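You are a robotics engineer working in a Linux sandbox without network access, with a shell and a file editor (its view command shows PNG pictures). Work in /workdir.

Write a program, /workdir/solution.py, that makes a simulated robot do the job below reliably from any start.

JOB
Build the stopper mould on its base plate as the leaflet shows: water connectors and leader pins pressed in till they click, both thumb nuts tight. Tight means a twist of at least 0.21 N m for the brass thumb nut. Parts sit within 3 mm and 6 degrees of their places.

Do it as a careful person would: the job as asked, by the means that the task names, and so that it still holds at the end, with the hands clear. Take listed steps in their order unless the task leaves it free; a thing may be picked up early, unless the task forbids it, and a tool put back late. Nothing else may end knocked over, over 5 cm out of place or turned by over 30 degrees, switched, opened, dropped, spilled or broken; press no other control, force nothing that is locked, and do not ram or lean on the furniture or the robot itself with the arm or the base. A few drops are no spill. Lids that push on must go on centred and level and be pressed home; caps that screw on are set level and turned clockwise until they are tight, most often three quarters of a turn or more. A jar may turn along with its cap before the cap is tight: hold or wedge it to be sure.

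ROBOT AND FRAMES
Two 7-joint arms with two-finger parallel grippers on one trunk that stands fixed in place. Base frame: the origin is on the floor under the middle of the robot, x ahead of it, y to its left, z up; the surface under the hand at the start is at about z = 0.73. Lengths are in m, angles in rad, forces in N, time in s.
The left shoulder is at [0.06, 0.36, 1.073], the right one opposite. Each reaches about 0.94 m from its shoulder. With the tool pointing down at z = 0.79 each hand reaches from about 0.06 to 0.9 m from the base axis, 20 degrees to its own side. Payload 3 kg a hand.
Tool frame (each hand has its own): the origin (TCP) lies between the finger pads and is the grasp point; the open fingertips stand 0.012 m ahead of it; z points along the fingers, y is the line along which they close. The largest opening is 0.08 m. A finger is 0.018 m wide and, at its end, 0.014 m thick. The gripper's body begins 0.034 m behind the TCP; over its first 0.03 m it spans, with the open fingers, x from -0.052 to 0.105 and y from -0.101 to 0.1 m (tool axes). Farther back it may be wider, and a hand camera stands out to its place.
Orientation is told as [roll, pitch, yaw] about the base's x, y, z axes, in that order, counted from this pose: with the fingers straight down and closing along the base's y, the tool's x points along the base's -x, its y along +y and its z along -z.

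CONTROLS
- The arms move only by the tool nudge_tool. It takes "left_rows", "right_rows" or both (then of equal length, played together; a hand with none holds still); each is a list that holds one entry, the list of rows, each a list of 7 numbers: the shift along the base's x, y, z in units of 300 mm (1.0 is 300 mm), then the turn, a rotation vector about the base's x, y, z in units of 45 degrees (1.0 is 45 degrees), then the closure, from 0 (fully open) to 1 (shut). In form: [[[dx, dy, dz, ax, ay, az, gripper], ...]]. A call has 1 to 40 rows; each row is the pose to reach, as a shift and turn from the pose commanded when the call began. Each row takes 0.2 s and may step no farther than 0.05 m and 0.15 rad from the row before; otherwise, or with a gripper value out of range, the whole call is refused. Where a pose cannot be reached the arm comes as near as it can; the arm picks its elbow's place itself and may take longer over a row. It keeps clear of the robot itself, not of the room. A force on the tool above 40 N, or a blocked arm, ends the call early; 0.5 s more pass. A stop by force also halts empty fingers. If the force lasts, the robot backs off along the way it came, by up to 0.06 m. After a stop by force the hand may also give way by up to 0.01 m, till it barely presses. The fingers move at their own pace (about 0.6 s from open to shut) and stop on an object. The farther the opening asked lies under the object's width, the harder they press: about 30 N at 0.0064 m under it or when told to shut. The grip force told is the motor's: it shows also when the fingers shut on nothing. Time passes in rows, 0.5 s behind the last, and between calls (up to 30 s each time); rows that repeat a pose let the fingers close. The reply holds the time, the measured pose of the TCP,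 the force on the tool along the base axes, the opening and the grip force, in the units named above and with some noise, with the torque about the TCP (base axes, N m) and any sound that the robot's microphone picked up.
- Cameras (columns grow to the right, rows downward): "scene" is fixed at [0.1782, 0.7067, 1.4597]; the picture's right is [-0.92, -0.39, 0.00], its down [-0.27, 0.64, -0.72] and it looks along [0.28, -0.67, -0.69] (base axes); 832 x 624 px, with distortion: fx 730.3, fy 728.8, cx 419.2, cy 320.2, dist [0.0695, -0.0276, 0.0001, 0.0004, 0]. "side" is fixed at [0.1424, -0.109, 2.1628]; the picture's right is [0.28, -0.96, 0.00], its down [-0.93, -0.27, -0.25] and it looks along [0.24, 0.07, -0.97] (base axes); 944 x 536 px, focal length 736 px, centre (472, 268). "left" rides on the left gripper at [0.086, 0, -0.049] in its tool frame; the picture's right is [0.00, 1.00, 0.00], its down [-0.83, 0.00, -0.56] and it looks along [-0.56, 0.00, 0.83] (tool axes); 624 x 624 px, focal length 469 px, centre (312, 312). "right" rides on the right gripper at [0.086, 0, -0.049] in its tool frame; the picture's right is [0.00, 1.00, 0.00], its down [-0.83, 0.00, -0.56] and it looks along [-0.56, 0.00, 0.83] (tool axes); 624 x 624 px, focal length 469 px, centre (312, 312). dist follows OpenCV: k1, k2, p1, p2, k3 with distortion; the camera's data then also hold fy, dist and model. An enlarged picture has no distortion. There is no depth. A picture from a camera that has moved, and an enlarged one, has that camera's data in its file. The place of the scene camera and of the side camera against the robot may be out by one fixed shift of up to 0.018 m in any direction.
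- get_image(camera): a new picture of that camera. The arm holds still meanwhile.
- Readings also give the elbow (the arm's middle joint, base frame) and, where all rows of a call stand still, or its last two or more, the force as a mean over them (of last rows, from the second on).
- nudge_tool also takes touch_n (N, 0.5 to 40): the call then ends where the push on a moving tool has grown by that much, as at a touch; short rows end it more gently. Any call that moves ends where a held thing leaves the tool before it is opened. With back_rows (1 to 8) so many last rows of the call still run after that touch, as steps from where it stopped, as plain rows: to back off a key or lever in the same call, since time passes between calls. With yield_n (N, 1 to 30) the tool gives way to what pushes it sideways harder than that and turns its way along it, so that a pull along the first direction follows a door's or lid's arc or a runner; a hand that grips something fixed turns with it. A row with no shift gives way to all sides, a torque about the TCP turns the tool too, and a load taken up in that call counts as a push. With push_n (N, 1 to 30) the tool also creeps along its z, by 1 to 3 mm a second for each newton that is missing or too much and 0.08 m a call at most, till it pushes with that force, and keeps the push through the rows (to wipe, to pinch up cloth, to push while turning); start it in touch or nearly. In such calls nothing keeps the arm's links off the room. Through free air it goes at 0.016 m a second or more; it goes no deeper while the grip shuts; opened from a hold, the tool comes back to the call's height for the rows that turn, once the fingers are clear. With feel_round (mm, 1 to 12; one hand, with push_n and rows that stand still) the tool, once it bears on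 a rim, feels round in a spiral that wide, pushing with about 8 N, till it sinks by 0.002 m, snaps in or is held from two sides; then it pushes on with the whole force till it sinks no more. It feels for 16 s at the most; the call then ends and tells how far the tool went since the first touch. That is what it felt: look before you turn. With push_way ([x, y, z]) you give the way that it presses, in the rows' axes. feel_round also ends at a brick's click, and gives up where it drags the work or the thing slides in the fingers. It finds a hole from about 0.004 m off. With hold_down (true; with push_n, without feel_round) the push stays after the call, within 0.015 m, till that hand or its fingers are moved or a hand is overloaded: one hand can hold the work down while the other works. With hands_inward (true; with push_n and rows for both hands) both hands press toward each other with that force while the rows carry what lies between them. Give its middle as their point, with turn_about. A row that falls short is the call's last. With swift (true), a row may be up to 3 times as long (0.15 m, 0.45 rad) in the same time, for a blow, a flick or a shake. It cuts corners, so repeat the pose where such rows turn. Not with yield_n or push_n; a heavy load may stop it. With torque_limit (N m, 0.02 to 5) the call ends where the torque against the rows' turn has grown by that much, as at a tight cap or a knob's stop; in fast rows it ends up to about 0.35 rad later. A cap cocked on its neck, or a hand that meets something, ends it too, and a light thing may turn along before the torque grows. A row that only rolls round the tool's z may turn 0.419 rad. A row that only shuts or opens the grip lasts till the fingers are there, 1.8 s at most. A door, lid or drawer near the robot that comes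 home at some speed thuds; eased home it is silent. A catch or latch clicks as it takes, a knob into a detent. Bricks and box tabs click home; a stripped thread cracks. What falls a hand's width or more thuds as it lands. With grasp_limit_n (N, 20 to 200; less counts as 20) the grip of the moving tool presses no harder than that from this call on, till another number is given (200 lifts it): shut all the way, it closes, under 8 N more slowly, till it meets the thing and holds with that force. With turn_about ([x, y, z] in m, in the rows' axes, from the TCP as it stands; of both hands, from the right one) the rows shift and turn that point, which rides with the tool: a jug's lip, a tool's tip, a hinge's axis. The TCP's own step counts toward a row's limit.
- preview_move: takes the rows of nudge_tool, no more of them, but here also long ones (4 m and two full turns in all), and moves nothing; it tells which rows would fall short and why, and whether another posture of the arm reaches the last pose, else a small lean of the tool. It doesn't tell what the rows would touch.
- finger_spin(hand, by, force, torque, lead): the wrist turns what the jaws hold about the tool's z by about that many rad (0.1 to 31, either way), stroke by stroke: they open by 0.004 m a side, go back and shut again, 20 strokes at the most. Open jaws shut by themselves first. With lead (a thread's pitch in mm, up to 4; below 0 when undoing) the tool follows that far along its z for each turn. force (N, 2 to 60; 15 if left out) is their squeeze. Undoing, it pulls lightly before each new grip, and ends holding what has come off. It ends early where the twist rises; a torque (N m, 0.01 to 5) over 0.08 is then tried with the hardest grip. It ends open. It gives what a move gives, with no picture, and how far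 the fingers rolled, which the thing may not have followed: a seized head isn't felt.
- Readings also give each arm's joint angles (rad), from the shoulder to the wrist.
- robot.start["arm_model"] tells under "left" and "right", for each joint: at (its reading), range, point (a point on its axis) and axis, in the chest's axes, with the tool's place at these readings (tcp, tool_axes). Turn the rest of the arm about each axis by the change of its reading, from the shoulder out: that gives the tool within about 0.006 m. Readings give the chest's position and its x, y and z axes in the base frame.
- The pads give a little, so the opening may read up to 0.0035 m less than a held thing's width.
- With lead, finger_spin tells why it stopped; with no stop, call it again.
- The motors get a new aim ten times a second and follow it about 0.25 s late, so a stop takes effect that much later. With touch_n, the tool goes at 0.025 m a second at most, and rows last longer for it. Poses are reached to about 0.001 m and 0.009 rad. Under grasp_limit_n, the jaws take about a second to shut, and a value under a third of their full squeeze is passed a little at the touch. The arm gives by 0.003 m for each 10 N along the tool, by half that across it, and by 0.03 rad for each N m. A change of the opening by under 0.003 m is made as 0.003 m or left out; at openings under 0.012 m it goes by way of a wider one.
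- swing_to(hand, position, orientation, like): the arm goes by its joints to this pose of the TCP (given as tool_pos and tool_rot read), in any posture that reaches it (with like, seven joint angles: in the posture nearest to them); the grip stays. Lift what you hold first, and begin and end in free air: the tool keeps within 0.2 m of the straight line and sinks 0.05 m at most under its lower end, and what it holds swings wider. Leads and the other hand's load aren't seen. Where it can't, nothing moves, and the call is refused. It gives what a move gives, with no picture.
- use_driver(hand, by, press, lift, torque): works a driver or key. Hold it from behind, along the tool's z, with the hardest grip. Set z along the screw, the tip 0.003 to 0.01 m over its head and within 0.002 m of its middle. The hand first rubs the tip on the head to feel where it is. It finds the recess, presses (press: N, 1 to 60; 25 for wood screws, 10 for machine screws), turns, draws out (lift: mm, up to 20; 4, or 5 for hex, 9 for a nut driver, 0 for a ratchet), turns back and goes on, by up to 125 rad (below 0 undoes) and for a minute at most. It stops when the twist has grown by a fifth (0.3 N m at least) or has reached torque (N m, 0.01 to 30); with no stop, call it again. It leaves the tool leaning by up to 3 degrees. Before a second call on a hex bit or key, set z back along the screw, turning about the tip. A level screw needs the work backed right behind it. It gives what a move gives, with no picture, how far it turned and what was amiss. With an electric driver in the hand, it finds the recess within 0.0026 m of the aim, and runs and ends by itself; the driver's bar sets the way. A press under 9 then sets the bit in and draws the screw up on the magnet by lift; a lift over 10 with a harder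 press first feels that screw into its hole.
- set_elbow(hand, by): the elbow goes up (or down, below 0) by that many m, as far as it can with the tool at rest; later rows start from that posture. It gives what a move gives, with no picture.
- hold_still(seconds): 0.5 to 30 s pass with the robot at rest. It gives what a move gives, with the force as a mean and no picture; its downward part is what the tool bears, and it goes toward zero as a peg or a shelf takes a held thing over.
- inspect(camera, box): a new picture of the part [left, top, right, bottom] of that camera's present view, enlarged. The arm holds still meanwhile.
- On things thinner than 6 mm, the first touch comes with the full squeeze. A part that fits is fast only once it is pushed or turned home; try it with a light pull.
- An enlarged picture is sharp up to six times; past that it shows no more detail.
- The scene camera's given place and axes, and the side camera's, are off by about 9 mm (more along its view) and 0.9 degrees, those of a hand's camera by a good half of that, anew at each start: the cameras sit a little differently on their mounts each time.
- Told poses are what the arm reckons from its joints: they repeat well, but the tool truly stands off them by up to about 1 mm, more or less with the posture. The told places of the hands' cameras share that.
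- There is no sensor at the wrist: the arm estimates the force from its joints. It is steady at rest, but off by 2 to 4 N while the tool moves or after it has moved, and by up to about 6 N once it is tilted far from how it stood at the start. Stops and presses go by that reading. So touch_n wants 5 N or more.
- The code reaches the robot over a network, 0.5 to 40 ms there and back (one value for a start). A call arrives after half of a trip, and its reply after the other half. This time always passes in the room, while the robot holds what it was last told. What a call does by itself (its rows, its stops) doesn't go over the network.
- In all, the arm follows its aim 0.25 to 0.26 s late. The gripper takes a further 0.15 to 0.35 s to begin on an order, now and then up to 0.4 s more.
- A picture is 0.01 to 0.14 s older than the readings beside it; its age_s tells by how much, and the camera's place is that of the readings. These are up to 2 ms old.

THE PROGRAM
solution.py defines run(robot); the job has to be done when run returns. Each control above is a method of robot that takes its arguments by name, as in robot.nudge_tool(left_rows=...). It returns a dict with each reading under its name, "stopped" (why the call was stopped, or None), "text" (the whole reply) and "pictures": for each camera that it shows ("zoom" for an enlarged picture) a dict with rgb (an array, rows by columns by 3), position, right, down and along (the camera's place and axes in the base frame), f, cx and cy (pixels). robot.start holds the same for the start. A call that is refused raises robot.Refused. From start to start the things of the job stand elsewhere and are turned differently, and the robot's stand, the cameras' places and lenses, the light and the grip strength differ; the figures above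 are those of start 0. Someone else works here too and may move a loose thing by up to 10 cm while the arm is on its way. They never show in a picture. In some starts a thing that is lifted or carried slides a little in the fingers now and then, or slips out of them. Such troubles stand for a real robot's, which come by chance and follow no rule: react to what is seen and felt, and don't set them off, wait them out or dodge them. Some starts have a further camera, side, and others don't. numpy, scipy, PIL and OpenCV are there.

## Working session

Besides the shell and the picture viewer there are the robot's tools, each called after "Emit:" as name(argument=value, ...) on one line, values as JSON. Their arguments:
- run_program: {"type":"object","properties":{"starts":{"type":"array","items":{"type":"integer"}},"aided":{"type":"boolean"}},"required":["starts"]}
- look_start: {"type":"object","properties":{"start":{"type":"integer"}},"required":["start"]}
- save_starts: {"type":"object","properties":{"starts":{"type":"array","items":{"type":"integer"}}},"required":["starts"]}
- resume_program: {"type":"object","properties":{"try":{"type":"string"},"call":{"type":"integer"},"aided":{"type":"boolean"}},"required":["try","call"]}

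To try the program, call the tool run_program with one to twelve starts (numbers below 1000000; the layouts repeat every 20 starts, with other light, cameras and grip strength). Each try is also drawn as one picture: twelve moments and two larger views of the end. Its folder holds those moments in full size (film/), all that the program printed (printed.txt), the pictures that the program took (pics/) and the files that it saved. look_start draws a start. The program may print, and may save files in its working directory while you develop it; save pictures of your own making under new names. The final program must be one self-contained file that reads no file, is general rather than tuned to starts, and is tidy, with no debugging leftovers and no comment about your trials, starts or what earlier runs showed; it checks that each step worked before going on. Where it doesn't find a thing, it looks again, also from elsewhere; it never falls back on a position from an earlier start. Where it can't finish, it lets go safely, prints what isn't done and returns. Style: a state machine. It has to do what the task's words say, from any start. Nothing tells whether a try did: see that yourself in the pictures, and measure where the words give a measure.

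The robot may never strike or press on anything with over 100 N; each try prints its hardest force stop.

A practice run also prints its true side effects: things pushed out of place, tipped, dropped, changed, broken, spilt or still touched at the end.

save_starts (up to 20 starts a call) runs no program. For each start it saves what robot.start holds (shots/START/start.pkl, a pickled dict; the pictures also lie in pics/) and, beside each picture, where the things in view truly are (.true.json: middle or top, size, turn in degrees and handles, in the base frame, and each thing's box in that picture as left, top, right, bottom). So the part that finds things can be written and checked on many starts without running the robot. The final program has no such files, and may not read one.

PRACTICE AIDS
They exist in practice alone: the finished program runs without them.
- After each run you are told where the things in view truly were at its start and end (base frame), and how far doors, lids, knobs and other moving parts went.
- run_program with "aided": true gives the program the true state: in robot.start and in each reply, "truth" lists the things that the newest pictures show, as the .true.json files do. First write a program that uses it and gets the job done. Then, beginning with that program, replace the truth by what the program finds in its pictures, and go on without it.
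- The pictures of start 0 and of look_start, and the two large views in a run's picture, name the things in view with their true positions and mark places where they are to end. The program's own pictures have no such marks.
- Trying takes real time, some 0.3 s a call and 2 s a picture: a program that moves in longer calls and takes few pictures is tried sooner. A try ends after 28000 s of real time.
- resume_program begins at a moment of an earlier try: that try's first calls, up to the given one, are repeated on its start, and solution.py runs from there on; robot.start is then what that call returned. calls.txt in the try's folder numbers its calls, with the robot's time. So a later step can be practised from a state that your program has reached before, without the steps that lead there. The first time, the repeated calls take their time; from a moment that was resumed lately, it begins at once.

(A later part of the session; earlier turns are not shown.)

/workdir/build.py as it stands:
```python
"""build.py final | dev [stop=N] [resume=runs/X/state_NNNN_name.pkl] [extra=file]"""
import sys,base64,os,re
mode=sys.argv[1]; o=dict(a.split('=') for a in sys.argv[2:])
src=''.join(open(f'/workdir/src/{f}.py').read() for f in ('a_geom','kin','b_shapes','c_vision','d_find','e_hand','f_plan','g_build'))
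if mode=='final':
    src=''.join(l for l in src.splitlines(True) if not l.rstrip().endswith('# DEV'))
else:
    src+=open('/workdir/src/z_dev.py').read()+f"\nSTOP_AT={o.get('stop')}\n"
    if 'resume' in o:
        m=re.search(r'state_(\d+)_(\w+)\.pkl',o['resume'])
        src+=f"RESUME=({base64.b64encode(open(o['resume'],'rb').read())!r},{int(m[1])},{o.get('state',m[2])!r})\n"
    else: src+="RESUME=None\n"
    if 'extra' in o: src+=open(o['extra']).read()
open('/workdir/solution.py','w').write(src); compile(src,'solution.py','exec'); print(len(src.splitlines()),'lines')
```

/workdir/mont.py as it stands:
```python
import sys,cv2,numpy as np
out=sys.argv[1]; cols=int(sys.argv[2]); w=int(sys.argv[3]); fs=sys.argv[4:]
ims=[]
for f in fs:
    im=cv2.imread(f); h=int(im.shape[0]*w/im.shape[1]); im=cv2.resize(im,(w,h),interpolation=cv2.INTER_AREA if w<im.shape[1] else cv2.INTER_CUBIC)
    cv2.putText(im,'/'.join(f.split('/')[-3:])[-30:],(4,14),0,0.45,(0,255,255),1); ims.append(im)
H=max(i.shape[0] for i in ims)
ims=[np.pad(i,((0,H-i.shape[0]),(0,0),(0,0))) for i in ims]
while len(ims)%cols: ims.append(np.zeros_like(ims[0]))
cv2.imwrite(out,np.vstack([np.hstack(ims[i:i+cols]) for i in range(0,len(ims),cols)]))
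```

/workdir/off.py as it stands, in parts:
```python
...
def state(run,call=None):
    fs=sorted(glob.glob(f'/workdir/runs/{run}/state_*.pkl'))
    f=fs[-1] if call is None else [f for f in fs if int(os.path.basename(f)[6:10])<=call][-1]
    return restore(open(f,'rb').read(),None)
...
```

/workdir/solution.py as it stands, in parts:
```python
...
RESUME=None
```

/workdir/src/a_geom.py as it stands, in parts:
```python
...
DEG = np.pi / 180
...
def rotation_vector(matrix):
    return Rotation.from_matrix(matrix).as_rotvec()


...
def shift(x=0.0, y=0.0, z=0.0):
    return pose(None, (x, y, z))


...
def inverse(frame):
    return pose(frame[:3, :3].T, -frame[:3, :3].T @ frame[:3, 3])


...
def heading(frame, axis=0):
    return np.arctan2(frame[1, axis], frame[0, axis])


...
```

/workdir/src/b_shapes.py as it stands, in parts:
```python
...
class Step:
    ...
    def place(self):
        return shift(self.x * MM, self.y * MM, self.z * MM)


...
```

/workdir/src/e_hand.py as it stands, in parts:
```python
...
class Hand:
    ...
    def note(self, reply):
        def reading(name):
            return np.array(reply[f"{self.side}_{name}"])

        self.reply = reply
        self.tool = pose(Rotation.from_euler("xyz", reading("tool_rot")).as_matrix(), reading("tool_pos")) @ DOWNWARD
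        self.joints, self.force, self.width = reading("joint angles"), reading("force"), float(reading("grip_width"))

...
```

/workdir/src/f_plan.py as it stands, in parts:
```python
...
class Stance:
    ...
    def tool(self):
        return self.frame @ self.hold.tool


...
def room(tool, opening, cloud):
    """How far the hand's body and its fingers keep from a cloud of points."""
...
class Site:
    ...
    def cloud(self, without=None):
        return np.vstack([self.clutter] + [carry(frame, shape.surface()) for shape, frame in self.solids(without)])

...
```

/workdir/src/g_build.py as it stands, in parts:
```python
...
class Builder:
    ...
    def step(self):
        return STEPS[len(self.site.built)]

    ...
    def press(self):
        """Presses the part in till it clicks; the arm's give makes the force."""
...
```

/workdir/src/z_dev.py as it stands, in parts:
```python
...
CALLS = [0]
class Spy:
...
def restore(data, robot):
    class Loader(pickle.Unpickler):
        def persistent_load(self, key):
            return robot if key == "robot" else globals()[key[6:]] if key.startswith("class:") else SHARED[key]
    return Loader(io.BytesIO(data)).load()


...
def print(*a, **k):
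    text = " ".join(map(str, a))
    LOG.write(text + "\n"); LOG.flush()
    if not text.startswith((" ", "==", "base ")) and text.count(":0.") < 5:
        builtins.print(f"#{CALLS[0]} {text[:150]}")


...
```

Emit:
run_program(starts=[0,1,2,4])

```text
start 0: the program ran to its end; ended at 568 s after 430 calls; force stops 0; side effects: none; picture: runs/015_start0/film.png
truly, at the start (base frame, m): black ejector plate middle [0.41, 0.214, 0.737], turned -101.0 degrees; red retainer plate middle [0.511, 0.266, 0.735], turned -90.0 degrees; silver core plate middle [0.603, 0.326, 0.739], turned 97.0 degrees; blue clamp plate middle [0.7, 0.269, 0.735], turned -94.0 degrees; ejector pin middle [0.69, -0.167, 0.779], turned -90.0 degrees; copper core middle [0.482, -0.194, 0.747], turned -138.0 degrees; ejector pin middle [0.69, -0.212, 0.779], turned -90.0 degrees; copper core middle [0.769, -0.179, 0.747], turned -7.0 degrees; ejector pin middle [0.69, -0.257, 0.779], turned -90.0 degrees; copper core middle [0.542, -0.253, 0.747], turned 136.0 degrees; yellow return spring middle [0.417, -0.396, 0.742], turned 70.0 degrees; green riser block middle [0.468, 0.401, 0.755], turned 135.0 degrees; yellow return spring middle [0.392, -0.17, 0.742], turned 40.0 degrees; green riser block middle [0.434, 0.104, 0.755], turned 79.0 degrees; black leader pin middle [0.678, 0.073, 0.738], turned 95.0 degrees; brass thumb nut middle [0.642, -0.406, 0.744], turned -106.0 degrees
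truly, at the end (base frame, m): black ejector plate middle [0.41, 0.214, 0.737], turned -101.0 degrees; red retainer plate middle [0.511, 0.266, 0.735], turned -90.0 degrees; silver core plate middle [0.603, 0.326, 0.739], turned 97.0 degrees; blue clamp plate middle [0.7, 0.269, 0.735], turned -94.0 degrees; ejector pin middle [0.69, -0.167, 0.779], turned -90.0 degrees; copper core middle [0.482, -0.194, 0.747], turned -138.0 degrees; ejector pin middle [0.69, -0.212, 0.779], turned -90.0 degrees; copper core middle [0.769, -0.179, 0.747], turned -7.0 degrees; ejector pin middle [0.69, -0.257, 0.779], turned -90.0 degrees; copper core middle [0.542, -0.253, 0.747], turned 136.0 degrees; yellow return spring middle [0.417, -0.396, 0.742], turned 70.0 degrees; green riser block middle [0.468, 0.401, 0.755], turned 135.0 degrees; yellow return spring middle [0.392, -0.17, 0.742], turned 40.0 degrees; green riser block middle [0.434, 0.104, 0.755], turned 79.0 degrees; black leader pin middle [0.678, 0.073, 0.738], turned 95.0 degrees; brass thumb nut middle [0.642, -0.406, 0.744], turned -106.0 degrees
#104 press: the left hand was held up (out of reach)
solution.py:771: RuntimeWarning: divide by zero encountered in divide
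  np.add.at(template, (cells[:, 1], cells[:, 0]), values / len(marks))
solution.py:771: RuntimeWarning: invalid value encountered in divide
  np.add.at(template, (cells[:, 1], cells[:, 0]), values / len(marks))
#144 choose: no blue connector is to be seen
#188 take: the blue connector is not where it was
#228 choose: no blue connector is to be seen
#268 choose: no blue connector is to be seen
#308 choose: no blue connector is to be seen
#348 choose: no blue connector is to be seen
#373 the right arm could not swing (it found no way there; nothing moved)
#389 choose: no blue connector is to be seen
#429 choose: no blue connector is to be seen
#430 Not done: blue connector, red connector, black ejector plate, ejector pin, ejector pin, ejector pin, red retainer plate, return spring, return spring,

start 1: the program ran to its end; ended at 500 s after 372 calls; force stops 0; side effects: ch blue0 b was pushed out of place; picture: runs/015_start1/film.png
truly, at the start (base frame, m): black ejector plate middle [0.255, 0.207, 0.737], turned 71.0 degrees; red retainer plate middle [0.354, 0.262, 0.735], turned -91.0 degrees; silver core plate middle [0.46, 0.313, 0.739], turned -106.0 degrees; blue clamp plate middle [0.58, 0.425, 0.735], turned 86.0 degrees; ejector pin middle [0.54, -0.117, 0.779], turned -90.0 degrees; copper core middle [0.231, -0.339, 0.747], turned 76.0 degrees; ejector pin middle [0.54, -0.162, 0.779], turned -90.0 degrees; copper core middle [0.304, -0.227, 0.747], turned -152.0 degrees; ejector pin middle [0.54, -0.207, 0.779], turned -90.0 degrees; copper core middle [0.346, -0.145, 0.747], turned 137.0 degrees; yellow return spring middle [0.559, 0.166, 0.742], turned -134.0 degrees; green riser block middle [0.423, 0.503, 0.755], turned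 -124.0 degrees; yellow return spring middle [0.59, -0.115, 0.742], turned 113.0 degrees; green riser block middle [0.309, 0.467, 0.755], turned 119.0 degrees; black leader pin middle [0.388, -0.232, 0.738], turned 117.0 degrees; brass thumb nut middle [0.252, -0.144, 0.744], turned 103.0 degrees
truly, at the end (base frame, m): black ejector plate middle [0.255, 0.207, 0.737], turned 71.0 degrees; red retainer plate middle [0.354, 0.262, 0.735], turned -91.0 degrees; silver core plate middle [0.46, 0.313, 0.739], turned -106.0 degrees; blue clamp plate middle [0.58, 0.425, 0.735], turned 86.0 degrees; ejector pin middle [0.54, -0.117, 0.779], turned -90.0 degrees; copper core middle [0.231, -0.339, 0.747], turned 76.0 degrees; ejector pin middle [0.54, -0.162, 0.779], turned -90.0 degrees; copper core middle [0.304, -0.227, 0.747], turned -152.0 degrees; ejector pin middle [0.54, -0.207, 0.779], turned -90.0 degrees; copper core middle [0.346, -0.145, 0.747], turned 137.0 degrees; yellow return spring middle [0.559, 0.166, 0.742], turned -134.0 degrees; green riser block middle [0.423, 0.503, 0.755], turned -124.0 degrees; yellow return spring middle [0.59, -0.115, 0.742], turned 113.0 degrees; green riser block middle [0.309, 0.467, 0.755], turned 119.0 degrees; black leader pin middle [0.388, -0.232, 0.738], turned 117.0 degrees; brass thumb nut middle [0.252, -0.144, 0.744], turned 103.0 degrees
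#89 press: the right hand was held up (out of reach)
solution.py:771: RuntimeWarning: divide by zero encountered in divide
  np.add.at(template, (cells[:, 1], cells[:, 0]), values / len(marks))
solution.py:771: RuntimeWarning: invalid value encountered in divide
  np.add.at(template, (cells[:, 1], cells[:, 0]), values / len(marks))
#129 choose: no blue connector is to be seen
#169 choose: no blue connector is to be seen
#224 hand_over: the right hand was held up (stopped in row 9 (right hand): the force on the tool changed by as much as was asked (hand on the other arm); t
#241 take: the blue connector is not where it was
#281 choose: no blue connector is to be seen
#291 take: the blue connector is not where it was
#331 choose: no blue connector is to be seen
#371 choose: no blue connector is to be seen
#372 Not done: blue connector, red connector, black ejector plate, ejector pin, ejector pin, ejector pin, red retainer plate, return spring, return spring,

start 2: the program ran to its end; ended at 215 s after 143 calls; force stops 0; side effects: none; picture: runs/015_start2/film.png
truly, at the start (base frame, m): black ejector plate middle [0.405, 0.227, 0.737], turned -91.0 degrees; red retainer plate middle [0.399, 0.031, 0.735], turned -105.0 degrees; silver core plate middle [0.591, 0.253, 0.739], turned -94.0 degrees; blue clamp plate middle [0.772, 0.328, 0.735], turned 155.0 degrees; ejector pin middle [0.69, -0.167, 0.779], turned -90.0 degrees; copper core middle [0.696, -0.048, 0.747], turned -28.0 degrees; ejector pin middle [0.69, -0.212, 0.779], turned -90.0 degrees; copper core middle [0.765, -0.354, 0.747], turned -56.0 degrees; ejector pin middle [0.69, -0.257, 0.779], turned -90.0 degrees; copper core middle [0.423, -0.414, 0.747], turned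 133.0 degrees; yellow return spring middle [0.517, -0.185, 0.742], turned 25.0 degrees; green riser block middle [0.511, 0.433, 0.755], turned 168.0 degrees; yellow return spring middle [0.468, -0.072, 0.742], turned -123.0 degrees; green riser block middle [0.509, 0.268, 0.755], turned 86.0 degrees; black leader pin middle [0.548, -0.359, 0.738], turned -11.0 degrees; brass thumb nut middle [0.641, -0.354, 0.744], turned 50.0 degrees
truly, at the end (base frame, m): black ejector plate middle [0.405, 0.227, 0.737], turned -91.0 degrees; red retainer plate middle [0.399, 0.031, 0.735], turned -105.0 degrees; silver core plate middle [0.591, 0.253, 0.739], turned -94.0 degrees; blue clamp plate middle [0.772, 0.328, 0.735], turned 155.0 degrees; ejector pin middle [0.69, -0.167, 0.779], turned -90.0 degrees; copper core middle [0.696, -0.048, 0.747], turned -28.0 degrees; ejector pin middle [0.69, -0.212, 0.779], turned -90.0 degrees; copper core middle [0.765, -0.354, 0.747], turned -56.0 degrees; ejector pin middle [0.69, -0.257, 0.779], turned -90.0 degrees; copper core middle [0.423, -0.414, 0.747], turned 133.0 degrees; yellow return spring middle [0.517, -0.185, 0.742], turned 25.0 degrees; green riser block middle [0.511, 0.433, 0.755], turned 168.0 degrees; yellow return spring middle [0.468, -0.072, 0.742], turned -123.0 degrees; green riser block middle [0.509, 0.268, 0.755], turned 86.0 degrees; black leader pin middle [0.548, -0.359, 0.738], turned -11.0 degrees; brass thumb nut middle [0.641, -0.354, 0.744], turned 50.0 degrees
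#94 choose: there is no way to take the blue connector
#100 choose: there is no way to take the blue connector
#106 choose: there is no way to take the blue connector
#112 choose: there is no way to take the blue connector
#118 choose: there is no way to take the blue connector
#124 choose: there is no way to take the blue connector
#130 choose: there is no way to take the blue connector
#136 choose: there is no way to take the blue connector
#142 choose: there is no way to take the blue connector
#143 Not done: blue connector, red connector, black ejector plate, ejector pin, ejector pin, ejector pin, red retainer plate, return spring, return spring,

start 4: the program ran to its end; ended at 657 s after 397 calls; force stops 8, the hardest at 42 N; side effects: none; picture: runs/015_start4/film.png
truly, at the start (base frame, m): black ejector plate middle [0.311, 0.232, 0.737], turned 84.0 degrees; red retainer plate middle [0.41, 0.332, 0.735], turned -90.0 degrees; silver core plate middle [0.495, 0.363, 0.739], turned -87.0 degrees; blue clamp plate middle [0.594, 0.316, 0.735], turned 98.0 degrees; ejector pin middle [0.59, -0.067, 0.779], turned -90.0 degrees; copper core middle [0.451, -0.115, 0.747], turned -13.0 degrees; ejector pin middle [0.59, -0.112, 0.779], turned -90.0 degrees; copper core middle [0.449, -0.059, 0.747], turned -80.0 degrees; ejector pin middle [0.59, -0.157, 0.779], turned -90.0 degrees; copper core middle [0.396, -0.17, 0.747], turned 33.0 degrees; yellow return spring middle [0.285, 0.046, 0.742], turned 127.0 degrees; green riser block middle [0.336, 0.413, 0.755], turned 18.0 degrees; yellow return spring middle [0.29, -0.255, 0.742], turned 107.0 degrees; green riser block middle [0.44, 0.528, 0.755], turned -123.0 degrees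; black leader pin middle [0.361, -0.118, 0.738], turned 20.0 degrees; brass thumb nut middle [0.397, -0.267, 0.744], turned -2.0 degrees
truly, at the end (base frame, m): black ejector plate middle [0.311, 0.232, 0.737], turned 84.0 degrees; red retainer plate middle [0.41, 0.332, 0.735], turned -90.0 degrees; silver core plate middle [0.495, 0.363, 0.739], turned -87.0 degrees; blue clamp plate middle [0.594, 0.316, 0.735], turned 98.0 degrees; ejector pin middle [0.59, -0.067, 0.779], turned -90.0 degrees; copper core middle [0.451, -0.115, 0.747], turned -13.0 degrees; ejector pin middle [0.59, -0.112, 0.779], turned -90.0 degrees; copper core middle [0.449, -0.059, 0.747], turned -80.0 degrees; ejector pin middle [0.59, -0.157, 0.779], turned -90.0 degrees; copper core middle [0.396, -0.17, 0.747], turned 33.0 degrees; yellow return spring middle [0.285, 0.046, 0.742], turned 127.0 degrees; green riser block middle [0.336, 0.413, 0.755], turned 18.0 degrees; yellow return spring middle [0.29, -0.255, 0.742], turned 107.0 degrees; green riser block middle [0.44, 0.528, 0.755], turned -123.0 degrees; black leader pin middle [0.361, -0.118, 0.738], turned 20.0 degrees; brass thumb nut middle [0.397, -0.267, 0.744], turned -2.0 degrees
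#132 check: the blue connector sits 7 mm too high
#166 check: the blue connector sits 6 mm too high
#200 check: the blue connector sits 6 mm too high
#234 check: the blue connector sits 6 mm too high
#268 check: the blue connector sits 6 mm too high
#302 check: the blue connector sits 6 mm too high
#336 check: the blue connector sits 6 mm too high
#370 check: the blue connector sits 5 mm too high
#395 press: the right hand was held up (out of reach)
#397 Not done: blue connector, red connector, black ejector plate, ejector pin, ejector pin, ejector pin, red retainer plate, return spring, return spring,
```

```bash
cd /workdir && for s in 0 1 4; do echo "--- $s"; grep -n -m1 "press" runs/015_start$s/log.txt | cut -d: -f1 | (read n; head -n $((n+9)) runs/015_start$s/log.txt | cut -c1-210); done; echo; head -8 runs/015_start2/log.txt | cut -c1-250; tail -22 runs/015_start4/log.txt | cut -c1-200
```

```text
--- 0
  - #0 locate_base
  - #28 survey
base [560.03  10.23 745.85] 90.14431328144114 clutter 9035
rb:0.97 rb:0.95 bep:0.91 bcp:0.91 rrp:0.88 lr:0.86 scp:0.85 pr:0.82 rs:0.93 tn:0.90 rs:0.85 cc:0.83 tn:0.81 cc:0.75 bc:0.72 cc:0.70 lp:0.69 rc:0.64 lp:0.63 ep:0.80 ep:0.71 ep:0.69
== #61 take 0 blue connector right>right aside=True
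    #65 take: score 0.87 moved [-0.52  0.61  0.  ] turn 0.1
    #67 t=105 nudge_tool right {'touch_n': 8} z=0.743 F=[-0.9, -0.2, 1.1] w=0.049 g=0.1  
    #68 t=107 nudge_tool right {} z=0.7432 F=[-0.3, -0.4, 0.8] w=0.0405 g=29.6  
  - #69 set_aside
    #73 t=120 nudge_tool right {'touch_n': 6} z=0.7432 F=[0.1, 1.0, 0.6] w=0.0405 g=29.3 TOUCH 
    #74 t=121 nudge_tool right {} z=0.7432 F=[-0.1, 1.1, 0.3] w=0.0494 g=0.1  
== #75 take 0 blue connector right>left aside=False
    #79 take: score 0.92 moved [ 1.05 -0.13  0.  ] turn 0.6
    #81 t=132 nudge_tool right {'touch_n': 8} z=0.7456 F=[-1.1, -1.7, 1.0] w=0.0253 g=0.0  
    #82 t=133 nudge_tool right {} z=0.7454 F=[-0.9, -1.6, 0.9] w=0.0168 g=30.0  
  - #83 hand_over
    #89 held: score 0.73 shift [ 0.05  0.24 -1.56] turn [0.2  1.09 0.73]
    #91 t=149 nudge_tool left {'touch_n': 8} z=1.018 F=[-1.5, 1.5, 0.4] w=0.0214 g=0.0  
    #92 t=151 nudge_tool left {} z=1.0179 F=[-1.5, 1.2, 0.3] w=0.008 g=30.1  
    #93 t=152 nudge_tool right {} z=1.0097 F=[-2.4, -2.9, 0.5] w=0.0298 g=0.1  
  - #94 carry_over
    #97 t=169 nudge_tool left {'touch_n': 8} z=0.8008 F=[-0.1, -0.4, -0.1] w=0.008 g=29.8  
  - #97 insert
    #98 held: score 0.79 shift [ 0.6   0.05 -0.3 ] turn [ 0.21 -0.26  0.  ]
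    #100 t=173 nudge_tool left {'touch_n': 10} z=0.779 F=[-0.7, 0.7, -0.6] w=0.008 g=29.8 TOUCH 
    short 4.5
  - #100 press
    #101 t=177 nudge_tool left {'touch_n': 34} z=0.7744 F=[-3.7, 1.5, 15.2] w=0.008 g=29.9  {'heard': 'snap'}
    #103 t=179 nudge_tool left {} z=0.7743 F=[0.6, 0.5, -1.0] w=0.0169 g=0.1  
press: the left hand was held up (out of reach)
  - #104 recover
  - #106 search
base [560.03  10.23 745.85] 90.14431328144114 clutter 9035
rb:0.97 bcp:0.91 rrp:0.88 lr:0.86 scp:0.85 pr:0.82 rs:0.93 tn:0.90 tn:0.81 cc:0.70 lp:0.69 ep:0.80 ep:0.71 ep:0.69 rb:0.91 rs:0.87 cc:0.90 cc:0.85 rc:0.61 lp:0.55
  - #111 survey
base [560.03  10.23 745.85] 90.14431328144114 clutter 9035
--- 1
  - #0 locate_base
  - #28 survey
base [409.61  59.62 746.  ] 90.02010668271815 clutter 8951
rb:0.97 lr:0.93 bep:0.92 rrp:0.91 rb:0.90 bcp:0.88 pr:0.87 scp:0.85 tn:0.96 tn:0.91 cc:0.90 cc:0.86 cc:0.85 rs:0.83 rs:0.80 bc:0.80 rc:0.72 lp:0.71 lp:0.69 ep:0.83 ep:0.78 ep:0.73
== #61 take 0 blue connector left>right aside=False
    #64 take: score 0.94 moved [0.41 0.21 0.  ] turn 0.2
    #66 t=100 nudge_tool left {'touch_n': 8} z=0.7437 F=[0.7, 1.7, -0.1] w=0.0256 g=0.1  
    #67 t=102 nudge_tool left {} z=0.7437 F=[-0.2, 1.0, 0.4] w=0.0168 g=22.8  
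  - #68 hand_over
    #74 held: score 0.83 shift [ 0.58  0.48 -0.98] turn [-0.01 -0.89 -0.09]
    #76 t=116 nudge_tool right {'touch_n': 8} z=1.0193 F=[1.4, -2.2, -3.6] w=0.0211 g=0.0  
    #77 t=118 nudge_tool right {} z=1.0198 F=[1.7, -3.1, -0.3] w=0.0079 g=23.4  
    #78 t=119 nudge_tool left {} z=1.0102 F=[-1.2, 0.4, -0.2] w=0.0298 g=0.1  
  - #79 carry_over
    #82 t=133 nudge_tool right {'touch_n': 8} z=0.8019 F=[-0.8, -0.9, -0.6] w=0.0079 g=23.1  
  - #82 insert
    #83 held: score 0.79 shift [ 0.22  0.12 -0.16] turn [-0.22 -0.49 -0.  ]
    #85 t=138 nudge_tool right {'touch_n': 10} z=0.7801 F=[1.6, 0.3, -1.1] w=0.0079 g=23.2 TOUCH 
    short 4.4
  - #85 press
    #86 t=141 nudge_tool right {'touch_n': 34} z=0.7756 F=[-0.5, -2.6, 16.8] w=0.0079 g=23.3  {'heard': 'snap'}
    #88 t=144 nudge_tool right {} z=0.7756 F=[-1.5, 1.4, -0.9] w=0.0169 g=0.1  
press: the right hand was held up (out of reach)
  - #89 recover
  - #91 search
base [409.61  59.62 746.  ] 90.02010668271815 clutter 8951
rb:0.97 lr:0.93 rrp:0.91 rb:0.90 bcp:0.88 pr:0.87 scp:0.85 tn:0.91 cc:0.86 rs:0.83 rs:0.80 rc:0.72 lp:0.69 ep:0.83 ep:0.78 ep:0.73 bep:0.66 tn:0.94 cc:0.85 cc:0.87 lp:0.81
  - #96 survey
base [409.61  59.62 746.  ] 90.02010668271815 clutter 8951
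--- 4
  - #0 locate_base
  - #28 survey
base [460.4  110.01 744.74] 89.86334702258758 clutter 9949
bep:0.94 lr:0.93 bcp:0.91 rb:0.91 pr:0.87 rb:0.85 rrp:0.83 tn:0.96 tn:0.93 rs:0.91 cc:0.86 cc:0.86 cc:0.85 bc:0.84 rs:0.82 lp:0.67 lp:0.62 rc:0.60 ep:0.87 ep:0.82 ep:0.80
  - #61 survey
base [460.4  110.01 744.74] 89.86334702258758 clutter 9949
ep:0.87 ep:0.82 ep:0.80 bep:0.86 lr:0.92 bcp:0.90 rb:0.91 pr:0.94 rb:0.86 rrp:0.93 tn:0.96 tn:0.96 rs:0.91 cc:0.84 cc:0.85 cc:0.89 bc:0.85 rs:0.90 lp:0.68 lp:0.71 rc:0.71 scp:0.82
== #94 take 0 blue connector left>right aside=False
    #98 take: score 0.94 moved [-0.09 -1.89  0.  ] turn 0.7
    #100 t=142 nudge_tool left {'touch_n': 8} z=0.7425 F=[0.4, 1.1, 2.3] w=0.0252 g=0.1  
    #101 t=143 nudge_tool left {} z=0.7424 F=[0.3, 0.9, 2.4] w=0.0168 g=24.0  
  - #102 hand_over
    #108 held: score 0.74 shift [ 0.05  1.47 -0.64] turn [-0.05 -1.75  0.81]
    #110 t=159 nudge_tool right {'touch_n': 8} z=1.0192 F=[-1.4, 3.3, 0.1] w=0.0212 g=0.0  
    #111 t=161 nudge_tool right {} z=1.0193 F=[-1.9, 3.4, 0.9] w=0.008 g=24.0  
    #112 t=162 nudge_tool left {} z=1.0087 F=[-0.2, 0.4, 1.5] w=0.0296 g=0.0  
  - #113 carry_over
    #116 t=175 nudge_tool right {'touch_n': 8} z=0.7997 F=[1.0, 1.7, 0.1] w=0.008 g=24.5  
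  - #116 insert
    #117 held: score 0.84 shift [-1.04  0.3   0.93] turn [-0.46 -1.4  -0.01]
    #119 t=179 nudge_tool right {'touch_n': 10} z=0.7809 F=[1.3, 2.0, 0.3] w=0.008 g=24.3 TOUCH 
    short 5.7
  - #119 press
    #120 t=183 nudge_tool right {'touch_n': 34} z=0.7793 F=[-1.4, -0.7, 23.4] w=0.008 g=23.7  
    #122 t=186 nudge_tool right {'touch_n': 34} z=0.7791 F=[-0.4, -0.4, 2.4] w=0.008 g=24.2 the force on the tool passed its limit at 40 N (the readings are from after the stop); the 
    #124 t=188 nudge_tool right {} z=0.7791 F=[1.3, 1.4, -0.5] w=0.0168 g=0.1  
  - #125 check
    #126 check: score 0.84 shift [-0.03 -0.01  6.52] tilt 1.3 base [-0.21  0.28  0.19]
    #129 check: score 0.81 shift [-0.08  0.06  5.9 ] tilt 1.3 base [0.25 0.14 0.13]
    #132 check: score 0.81 shift [0.07 0.23 5.12] tilt 2.3 base [ 0.04  0.16 -0.13]
check: the blue connector sits 7 mm too high
  - #132 recover

  - #0 locate_base
  - #28 survey
base [559.45  10.65 745.01] 89.81589045179382 clutter 7845
bcp:0.87 rb:0.86 rrp:0.84 bep:0.82 rb:0.81 scp:0.80 lr:0.72 pr:0.71 cc:0.87 tn:0.83 tn:0.82 rs:0.82 rs:0.81 cc:0.70 cc:0.57 bc:0.56 rc:0.53 lp:0.48 ep:0.67 ep:0.65 ep:0.62
  - #61 survey
base [559.45  10.65 745.01] 89.81589045179382 clutter 7845
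ep:0.67 ep:0.65 ep:0.62 bcp:0.83 rb:0.92 rrp:0.84 bep:0.92 rb:0.88 scp:0.85 lr:0.78 pr:0.83 cc:0.82 tn:0.89 tn:0.91 rs:0.95 rs:0.78 cc:0.57 cc:0.64 bc:0.57 rc:0.50 lp:0.54
choose: there is no way to take the blue connector
check: the blue connector sits 5 mm too high
  - #370 recover
  - #372 search
base [460.4  110.01 744.74] 89.86334702258758 clutter 9949
ep:0.87 ep:0.82 ep:0.80 lr:0.92 rb:0.91 pr:0.94 rb:0.86 tn:0.96 tn:0.96 rs:0.91 cc:0.84 lp:0.68 scp:0.82 bep:0.87 rrp:0.89 cc:0.79 cc:0.77 rs:0.84 lp:0.44 rc:0.55 bc:0.79 bcp:0.86
== #377 take 0 blue connector right>right aside=False
    #381 take: score 0.93 moved [-0.22  0.83  0.  ] turn 0.0
    #383 t=627 nudge_tool right {'touch_n': 8} z=0.7786 F=[0.1, 2.1, -1.9] w=0.0168 g=0.1  
    #384 t=629 nudge_tool right {} z=0.7788 F=[-0.2, 2.5, -1.3] w=0.008 g=24.1  
  - #385 carry_over
    #388 t=640 nudge_tool right {'touch_n': 8} z=0.8003 F=[0.1, 3.0, -1.3] w=0.008 g=24.1  
  - #388 insert
    #389 held: score 0.87 shift [ 0.67 -0.5  -0.23] turn [ 0.09  0.27 -0.  ]
    #391 t=644 nudge_tool right {'touch_n': 10} z=0.7795 F=[-0.2, 2.2, -2.4] w=0.008 g=23.6 TOUCH 
    short 5.3
  - #391 press
    #392 t=647 nudge_tool right {'touch_n': 34} z=0.7747 F=[-5.1, -2.3, 16.9] w=0.008 g=24.0  {'heard': 'snap'}
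    #394 t=650 nudge_tool right {} z=0.7747 F=[-0.1, 1.8, -0.4] w=0.0168 g=0.0  
press: the right hand was held up (out of reach)
  - #395 recover
  - #395 finish
Not done: blue connector, red connector, black ejector plate, ejector pin, ejector pin, ejector pin, red retainer plate, return spring, return spring, riser block, riser block, silver core plate, lead
```

```bash
cd /workdir && grep -E "held:|short|'touch_n': 34|check: score" runs/015_start4/log.txt | cut -c1-140 | awk '!/check: score/ || ++n%3==1'; grep -E "take:|held|hand_over" runs/015_start1/log.txt | cut -c1-150; cat > /tmp/t6.py <<'EOF'
exec(open('off.py').read())
for c in (100,104):
    b=state('015_start0',c); h=b.hands[0]; print(h.tool[:3,3]*1e3,h.aim[:3,3]*1e3,h.reply['text'][:200])
EOF
python3 /tmp/t6.py
```

```text
    #108 held: score 0.74 shift [ 0.05  1.47 -0.64] turn [-0.05 -1.75  0.81]
    #117 held: score 0.84 shift [-1.04  0.3   0.93] turn [-0.46 -1.4  -0.01]
    short 5.7
    #120 t=183 nudge_tool right {'touch_n': 34} z=0.7793 F=[-1.4, -0.7, 23.4] w=0.008 g=23.7  
    #122 t=186 nudge_tool right {'touch_n': 34} z=0.7791 F=[-0.4, -0.4, 2.4] w=0.008 g=24.2 the force on the tool passed its limit at 40 N (
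    #126 check: score 0.84 shift [-0.03 -0.01  6.52] tilt 1.3 base [-0.21  0.28  0.19]
    #151 held: score 0.86 shift [ 0.3  -0.44  1.16] turn [ 0.04  0.88 -0.  ]
    short 5.1
    #154 t=241 nudge_tool right {'touch_n': 34} z=0.7794 F=[-3.4, -1.6, 21.6] w=0.008 g=24.0  
    #156 t=244 nudge_tool right {'touch_n': 34} z=0.7792 F=[-4.1, -1.4, 3.6] w=0.008 g=23.7 the force on the tool passed its limit at 42 N (
    #160 check: score 0.86 shift [-0.02 -0.04  6.32] tilt 1.0 base [0.12 0.16 0.22]
    #185 held: score 0.85 shift [ 0.68 -0.15  0.54] turn [ 0.07  1.37 -0.  ]
    short 6.0
    #188 t=300 nudge_tool right {'touch_n': 34} z=0.7797 F=[-2.2, -2.1, 22.2] w=0.008 g=23.8  
    #190 t=303 nudge_tool right {'touch_n': 34} z=0.7796 F=[0.5, -0.2, 0.6] w=0.008 g=24.0 the force on the tool passed its limit at 40 N (t
    #194 check: score 0.83 shift [-0.03 -0.    6.39] tilt 1.2 base [0.01 0.66 0.46]
    #219 held: score 0.86 shift [ 0.87 -0.32  0.8 ] turn [ 0.08  1.24 -0.  ]
    short 5.7
    #222 t=358 nudge_tool right {'touch_n': 34} z=0.7791 F=[0.2, -1.8, 23.8] w=0.008 g=24.6  
    #224 t=361 nudge_tool right {'touch_n': 34} z=0.779 F=[0.7, 1.4, 2.9] w=0.008 g=23.8 the force on the tool passed its limit at 42 N (the
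    #228 check: score 0.83 shift [-0.05 -0.02  6.22] tilt 0.9 base [0.12 0.12 0.06]
    #253 held: score 0.85 shift [ 0.86 -0.5   1.02] turn [ 0.05  1.12 -0.  ]
    short 5.6
    #256 t=416 nudge_tool right {'touch_n': 34} z=0.7791 F=[-4.1, -2.4, 22.9] w=0.008 g=23.8  
    #258 t=419 nudge_tool right {'touch_n': 34} z=0.7791 F=[-1.9, -0.5, 0.8] w=0.008 g=23.8 the force on the tool passed its limit at 41 N (
    #262 check: score 0.83 shift [-0.05 -0.02  6.33] tilt 0.8 base [-0.24  0.15  0.25]
    #287 held: score 0.85 shift [ 0.26 -0.56  0.88] turn [-0.08  1.06  0.  ]
    short 5.3
    #290 t=473 nudge_tool right {'touch_n': 34} z=0.7792 F=[-2.5, -2.5, 20.3] w=0.008 g=24.1  
    #292 t=477 nudge_tool right {'touch_n': 34} z=0.7791 F=[-0.5, 1.0, 0.6] w=0.008 g=24.3 the force on the tool passed its limit at 41 N (t
    #296 check: score 0.85 shift [-0.07 -0.04  6.14] tilt 1.0 base [-0.13  0.31  0.13]
    #321 held: score 0.85 shift [ 0.17 -0.01  1.08] turn [ 0.11  0.43 -0.  ]
    short 5.6
    #324 t=531 nudge_tool right {'touch_n': 34} z=0.7795 F=[-2.1, -1.9, 23.3] w=0.008 g=24.7  
    #326 t=534 nudge_tool right {'touch_n': 34} z=0.7794 F=[-1.4, 0.5, 1.2] w=0.008 g=24.0 the force on the tool passed its limit at 41 N (t
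    #330 check: score 0.86 shift [-0.02 -0.03  6.34] tilt 1.2 base [-0.02  0.32 -0.02]
    #355 held: score 0.84 shift [0.47 0.03 0.93] turn [ 0.42  0.98 -0.02]
    short 5.7
    #358 t=588 nudge_tool right {'touch_n': 34} z=0.7789 F=[-3.4, -3.5, 23.5] w=0.008 g=24.2  
    #360 t=591 nudge_tool right {'touch_n': 34} z=0.7787 F=[-2.9, -1.0, 1.6] w=0.008 g=23.9 the force on the tool passed its limit at 41 N (
    #364 check: score 0.86 shift [0.04 0.07 4.55] tilt 1.7 base [0.05 0.18 0.04]
    #389 held: score 0.87 shift [ 0.67 -0.5  -0.23] turn [ 0.09  0.27 -0.  ]
    short 5.3
    #392 t=647 nudge_tool right {'touch_n': 34} z=0.7747 F=[-5.1, -2.3, 16.9] w=0.008 g=24.0  {'heard': 'snap'}
    #64 take: score 0.94 moved [0.41 0.21 0.  ] turn 0.2
  - #68 hand_over
    #74 held: score 0.83 shift [ 0.58  0.48 -0.98] turn [-0.01 -0.89 -0.09]
    #83 held: score 0.79 shift [ 0.22  0.12 -0.16] turn [-0.22 -0.49 -0.  ]
press: the right hand was held up (out of reach)
    #212 take: score 0.53 moved [0.15 2.84 0.  ] turn 1.2
  - #216 hand_over
    #222 held: score 0.57 shift [3.46 1.04 5.03] turn [ -0.03 -17.9    0.09]
hand_over: the right hand was held up (stopped in row 9 (right hand): the force on the tool changed by as much as was asked (hand on the other arm); t
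    #237 take: score 0.41 moved [ 0.08 -2.52  0.  ] turn 179.8
    #241 take: score 0.32 moved [-0.8  -0.98  0.  ] turn 2.3
take: the blue connector is not where it was
    #291 take: score 0.20 moved [0.73 2.39 0.  ] turn 177.7
take: the blue connector is not where it was
[502.   43.4 779. ] [502.   43.4 779. ] time_s: 173.4
left_tool_pos: [0.502, 0.0434, 0.779]
left_tool_rot: [-0.002, 0.002, -1.915]
left_force: [-0.7, 0.7, -0.6]
left_torque: [-0.09, 0.07, 0.03]
left_grip_width: 0.008
left_gripper_force: 29.
[501.5  44.3 837. ] [501.5  44.3 837. ] time_s: 181.5
left_tool_pos: [0.5015, 0.0443, 0.837]
left_tool_rot: [-0.004, 0.003, -1.915]
left_force: [0.2, 0.4, -1.8]
left_torque: [0.2, 0.09, -0.12]
left_grip_width: 0.0169
left_gripper_force: 0.1
```

```bash
cd /workdir && cat > /tmp/t6.py <<'EOF'
exec(open('off.py').read())
for run in ('015_start4','015_start0','015_start1','011_start3'):
  for f in sorted(glob.glob(f'runs/{run}/state_*press.pkl')):
    b=restore(open(f,'rb').read(),None); h=b.carrier; loc=inverse(b.site.base)@h.tool
    part=loc@b.held
    print(f[5:26],h.side,'yaw',round(heading(loc)/DEG),'room',np.array(room(shift(z=-0.006)@h.tool,0.009,b.site.cloud()))*1e3,'foot',(part[:3,3]-b.step.place[:3,3])*1e3,'axis',part[:2,2]/DEG,'tool',loc[:2,2]/DEG,(h.reply['stopped'] or '')[60:140])
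EOF
python3 /tmp/t6.py; python3 mont.py v/m1.png 4 400 runs/015_start4/dev_01{17_held,26_check,51_held,60_check}.jpg runs/015_start4/dev_03{55_held,64_check,89_held}.jpg runs/015_start1/dev_0212_take.jpg
```

```text
015_start4/state_0119 right yaw 160 room [15.88 17.84] foot [ 1.52 -0.55  6.15] axis [-0.13  0.24] tool [-1.24 -0.22]  by as much as was asked; the commanded pose now lies on the row's line, as far 
015_start4/state_0153 right yaw 160 room [18.16 17.34] foot [ 1.6  -0.46  5.66] axis [-0.12  0.19] tool [ 2.14 -1.32]  by as much as was asked; the commanded pose now lies on the row's line, as far 
015_start4/state_0187 right yaw 160 room [18.38 18.38] foot [ 1.16 -0.37  6.68] axis [ 0.17 -0.14] tool [ 2.01 -0.84]  by as much as was asked; the commanded pose now lies on the row's line, as far 
015_start4/state_0221 right yaw 160 room [18.89 18.04] foot [ 1.09 -0.07  6.27] axis [-0.02  0.17] tool [ 2.08 -1.31]  by as much as was asked; the commanded pose now lies on the row's line, as far 
015_start4/state_0255 right yaw 160 room [17.97 17.74] foot [ 1.32 -0.66  6.1 ] axis [0.04 0.03] tool [ 1.75 -1.06]  by as much as was asked; the commanded pose now lies on the row's line, as far 
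015_start4/state_0289 right yaw 160 room [18.74 17.7 ] foot [ 0.73 -0.29  5.95] axis [-0.05  0.2 ] tool [ 1.91 -1.12]  by as much as was asked; the commanded pose now lies on the row's line, as far 
015_start4/state_0323 right yaw 160 room [17.51 17.83] foot [ 1.15 -0.65  6.15] axis [-0.18 -0.03] tool [ 1.75 -0.39]  by as much as was asked; the commanded pose now lies on the row's line, as far 
015_start4/state_0357 right yaw 160 room [17.8  17.69] foot [ 1.08 -0.18  6.31] axis [-0.15 -0.37] tool [ 2.07 -0.51]  by as much as was asked; the commanded pose now lies on the row's line, as far 
015_start4/state_0391 right yaw 160 room [16.86 16.4 ] foot [1.06 0.05 5.47] axis [-0.19 -0.05] tool [ 1.62 -0.9 ]  by as much as was asked; the commanded pose now lies on the row's line, as far 
015_start0/state_0100 left yaw -20 room [14.95 15.1 ] foot [ 0.26 -0.59  4.31] axis [ 0.09 -0.19] tool [0.15 0.07]  by as much as was asked; the commanded pose now lies on the row's line, as far 
015_start1/state_0085 right yaw 160 room [14.41 16.03] foot [ 0.87 -1.38  4.66] axis [-0.19 -0.03] tool [-0.22 -0.1 ]  by as much as was asked; the commanded pose now lies on the row's line, as far 
011_start3/state_0128 right yaw -160 room [15.9  16.99] foot [0.15 0.56 4.31] axis [-0.08 -0.28] tool [-0.04  0.11] d by as much as was asked; the commanded pose now lies on the row's line, as far
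011_start3/state_0329 right yaw -180 room [25.98 11.74] foot [0.87 0.18 5.06] axis [-0.3 -0.1] tool [-0.4   0.28] d by as much as was asked; the commanded pose now lies on the row's line, as far
011_start3/state_0358 right yaw 180 room [26.66  9.99] foot [0.75 0.18 5.19] axis [ 0.07 -0.05] tool [-0.69 -0.11] d by as much as was asked; the commanded pose now lies on the row's line, as far
```

View /workdir/v/m1.png

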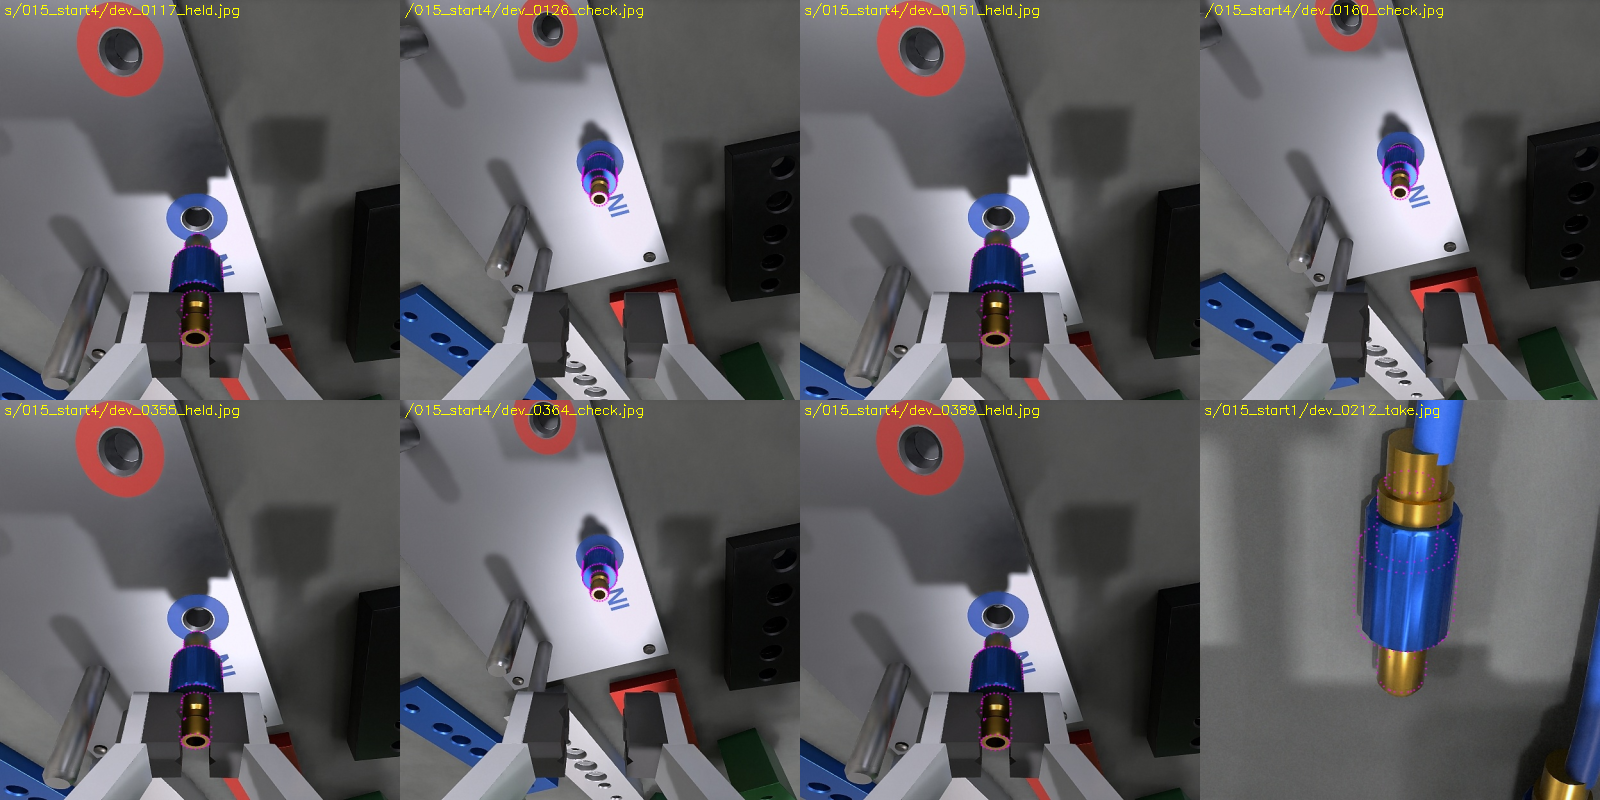

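```bash
cd /workdir && cat > /tmp/x.py <<'EOF'

def run(robot):
    spy = Spy(robot)
    CALLS[0] = RESUME[1]
    b = restore(base64.b64decode(RESUME[0]), spy)
    h = b.carrier; h.note(robot.start); start = h.tool.copy(); cmd = np.zeros(3)
    def go(to):
        nonlocal cmd
        d = (np.array(to) - cmd) / 300; cmd = np.array(to, float)
        r = spy.nudge_tool(**{h.side + "_rows": [[[*(d / 2), 0, 0, 0, 1.0], [*d, 0, 0, 0, 1.0], [*d, 0, 0, 0, 1.0]]]})
        h.note(r)
        builtins.print(to, (h.tool[:3, 3] - start[:3, 3]) * 1e3, rotation_vector(h.tool[:3, :3] @ start[:3, :3].T) / DEG, h.force, r.get("heard", ""), (r["stopped"] or "")[:40])
        return r.get("heard")
    for z in (0, -2, -4, -6, -8, -10, -12, -14):
        if go((0, 0, z)): return
    for xy in ((-1, -1), (-2, -2), (-3, -3), (-2, 0), (-1, 2), (2, 2), (2, -2)):
        if go((*xy, -14)): return
EOF
python3 build.py dev resume=runs/015_start4/state_0119_press.pkl extra=/tmp/x.py
```

```text
1857 lines
```

Emit:
resume_program(try="015_start4", call=119)

```text
start 4: the program ran to its end; ended at 192 s after 11 calls; force stops 0; side effects: md water blue is still touched; picture: runs/016_start4/film.png
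truly, at the start (base frame, m): black ejector plate middle [0.311, 0.232, 0.737], turned 84.0 degrees; red retainer plate middle [0.41, 0.332, 0.735], turned -90.0 degrees; silver core plate middle [0.495, 0.363, 0.739], turned -87.0 degrees; blue clamp plate middle [0.594, 0.316, 0.735], turned 98.0 degrees; ejector pin middle [0.59, -0.067, 0.779], turned -90.0 degrees; copper core middle [0.451, -0.115, 0.747], turned -13.0 degrees; ejector pin middle [0.59, -0.112, 0.779], turned -90.0 degrees; copper core middle [0.449, -0.059, 0.747], turned -80.0 degrees; ejector pin middle [0.59, -0.157, 0.779], turned -90.0 degrees; copper core middle [0.396, -0.17, 0.747], turned 33.0 degrees; yellow return spring middle [0.285, 0.046, 0.742], turned 127.0 degrees; green riser block middle [0.336, 0.413, 0.755], turned 18.0 degrees; yellow return spring middle [0.29, -0.255, 0.742], turned 107.0 degrees; green riser block middle [0.44, 0.528, 0.755], turned -123.0 degrees; black leader pin middle [0.361, -0.118, 0.738], turned 20.0 degrees; brass thumb nut middle [0.397, -0.267, 0.744], turned -2.0 degrees
truly, at the end (base frame, m): black ejector plate middle [0.311, 0.232, 0.737], turned 84.0 degrees; red retainer plate middle [0.41, 0.332, 0.735], turned -90.0 degrees; silver core plate middle [0.495, 0.363, 0.739], turned -87.0 degrees; blue clamp plate middle [0.594, 0.316, 0.735], turned 98.0 degrees; ejector pin middle [0.59, -0.067, 0.779], turned -90.0 degrees; copper core middle [0.451, -0.115, 0.747], turned -13.0 degrees; ejector pin middle [0.59, -0.112, 0.779], turned -90.0 degrees; copper core middle [0.449, -0.059, 0.747], turned -80.0 degrees; ejector pin middle [0.59, -0.157, 0.779], turned -90.0 degrees; copper core middle [0.396, -0.17, 0.747], turned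 33.0 degrees; yellow return spring middle [0.285, 0.046, 0.742], turned 127.0 degrees; green riser block middle [0.336, 0.413, 0.755], turned 18.0 degrees; yellow return spring middle [0.29, -0.255, 0.742], turned 107.0 degrees; green riser block middle [0.44, 0.528, 0.755], turned -123.0 degrees; black leader pin middle [0.361, -0.118, 0.738], turned 20.0 degrees; brass thumb nut middle [0.397, -0.267, 0.744], turned -2.0 degrees
(0, 0, 0) [-0.4 -0.6  0.1] [ 0.04  0.11 -0.  ] [1.7 3.9 0. ]  
(0, 0, -2) [-0.3 -0.6  0.1] [ 0.04  0.11 -0.  ] [0.1 3.2 4.1]  
(0, 0, -4) [-0.2 -0.6 -0.1] [ 0.04  0.11 -0.  ] [-0.6  1.8  8.1]  
(0, 0, -6) [ 0.2 -0.2 -0.7] [ 0.13  0.01 -0.  ] [ 0.3  1.8 10.1]  
(0, 0, -8) [ 0.2 -0.1 -1.1] [ 0.13  0.01 -0.  ] [-0.3  0.9 13.8]  
(0, 0, -10) [ 0.1  0.1 -1.3] [ 0.23 -0.02 -0.  ] [-1.1 -0.2 18.2]  
(0, 0, -12) [ 0.3  0.4 -1.5] [ 0.13  0.01 -0.  ] [-1.6 -1.1 20.6]  
(0, 0, -14) [ 0.8  0.9 -2.1] [ 0.23 -0.02  0.06] [-2.9 -0.8 24.3]  
(-1, -1, -14) [ 0.6  0.9 -2.1] [ 0.36 -0.19 -0.06] [ 0.   1.1 23.3]  
(-2, -2, -14) [ 0.4  0.6 -2.2] [ 0.63 -0.29  0.  ] [ 1.9  3.9 21.6]  
(-3, -3, -14) [-0.8 -1.9 -6. ] [ 0.32 -0.3  -0.11] [ 2.7  3.9 14.7] snap
```

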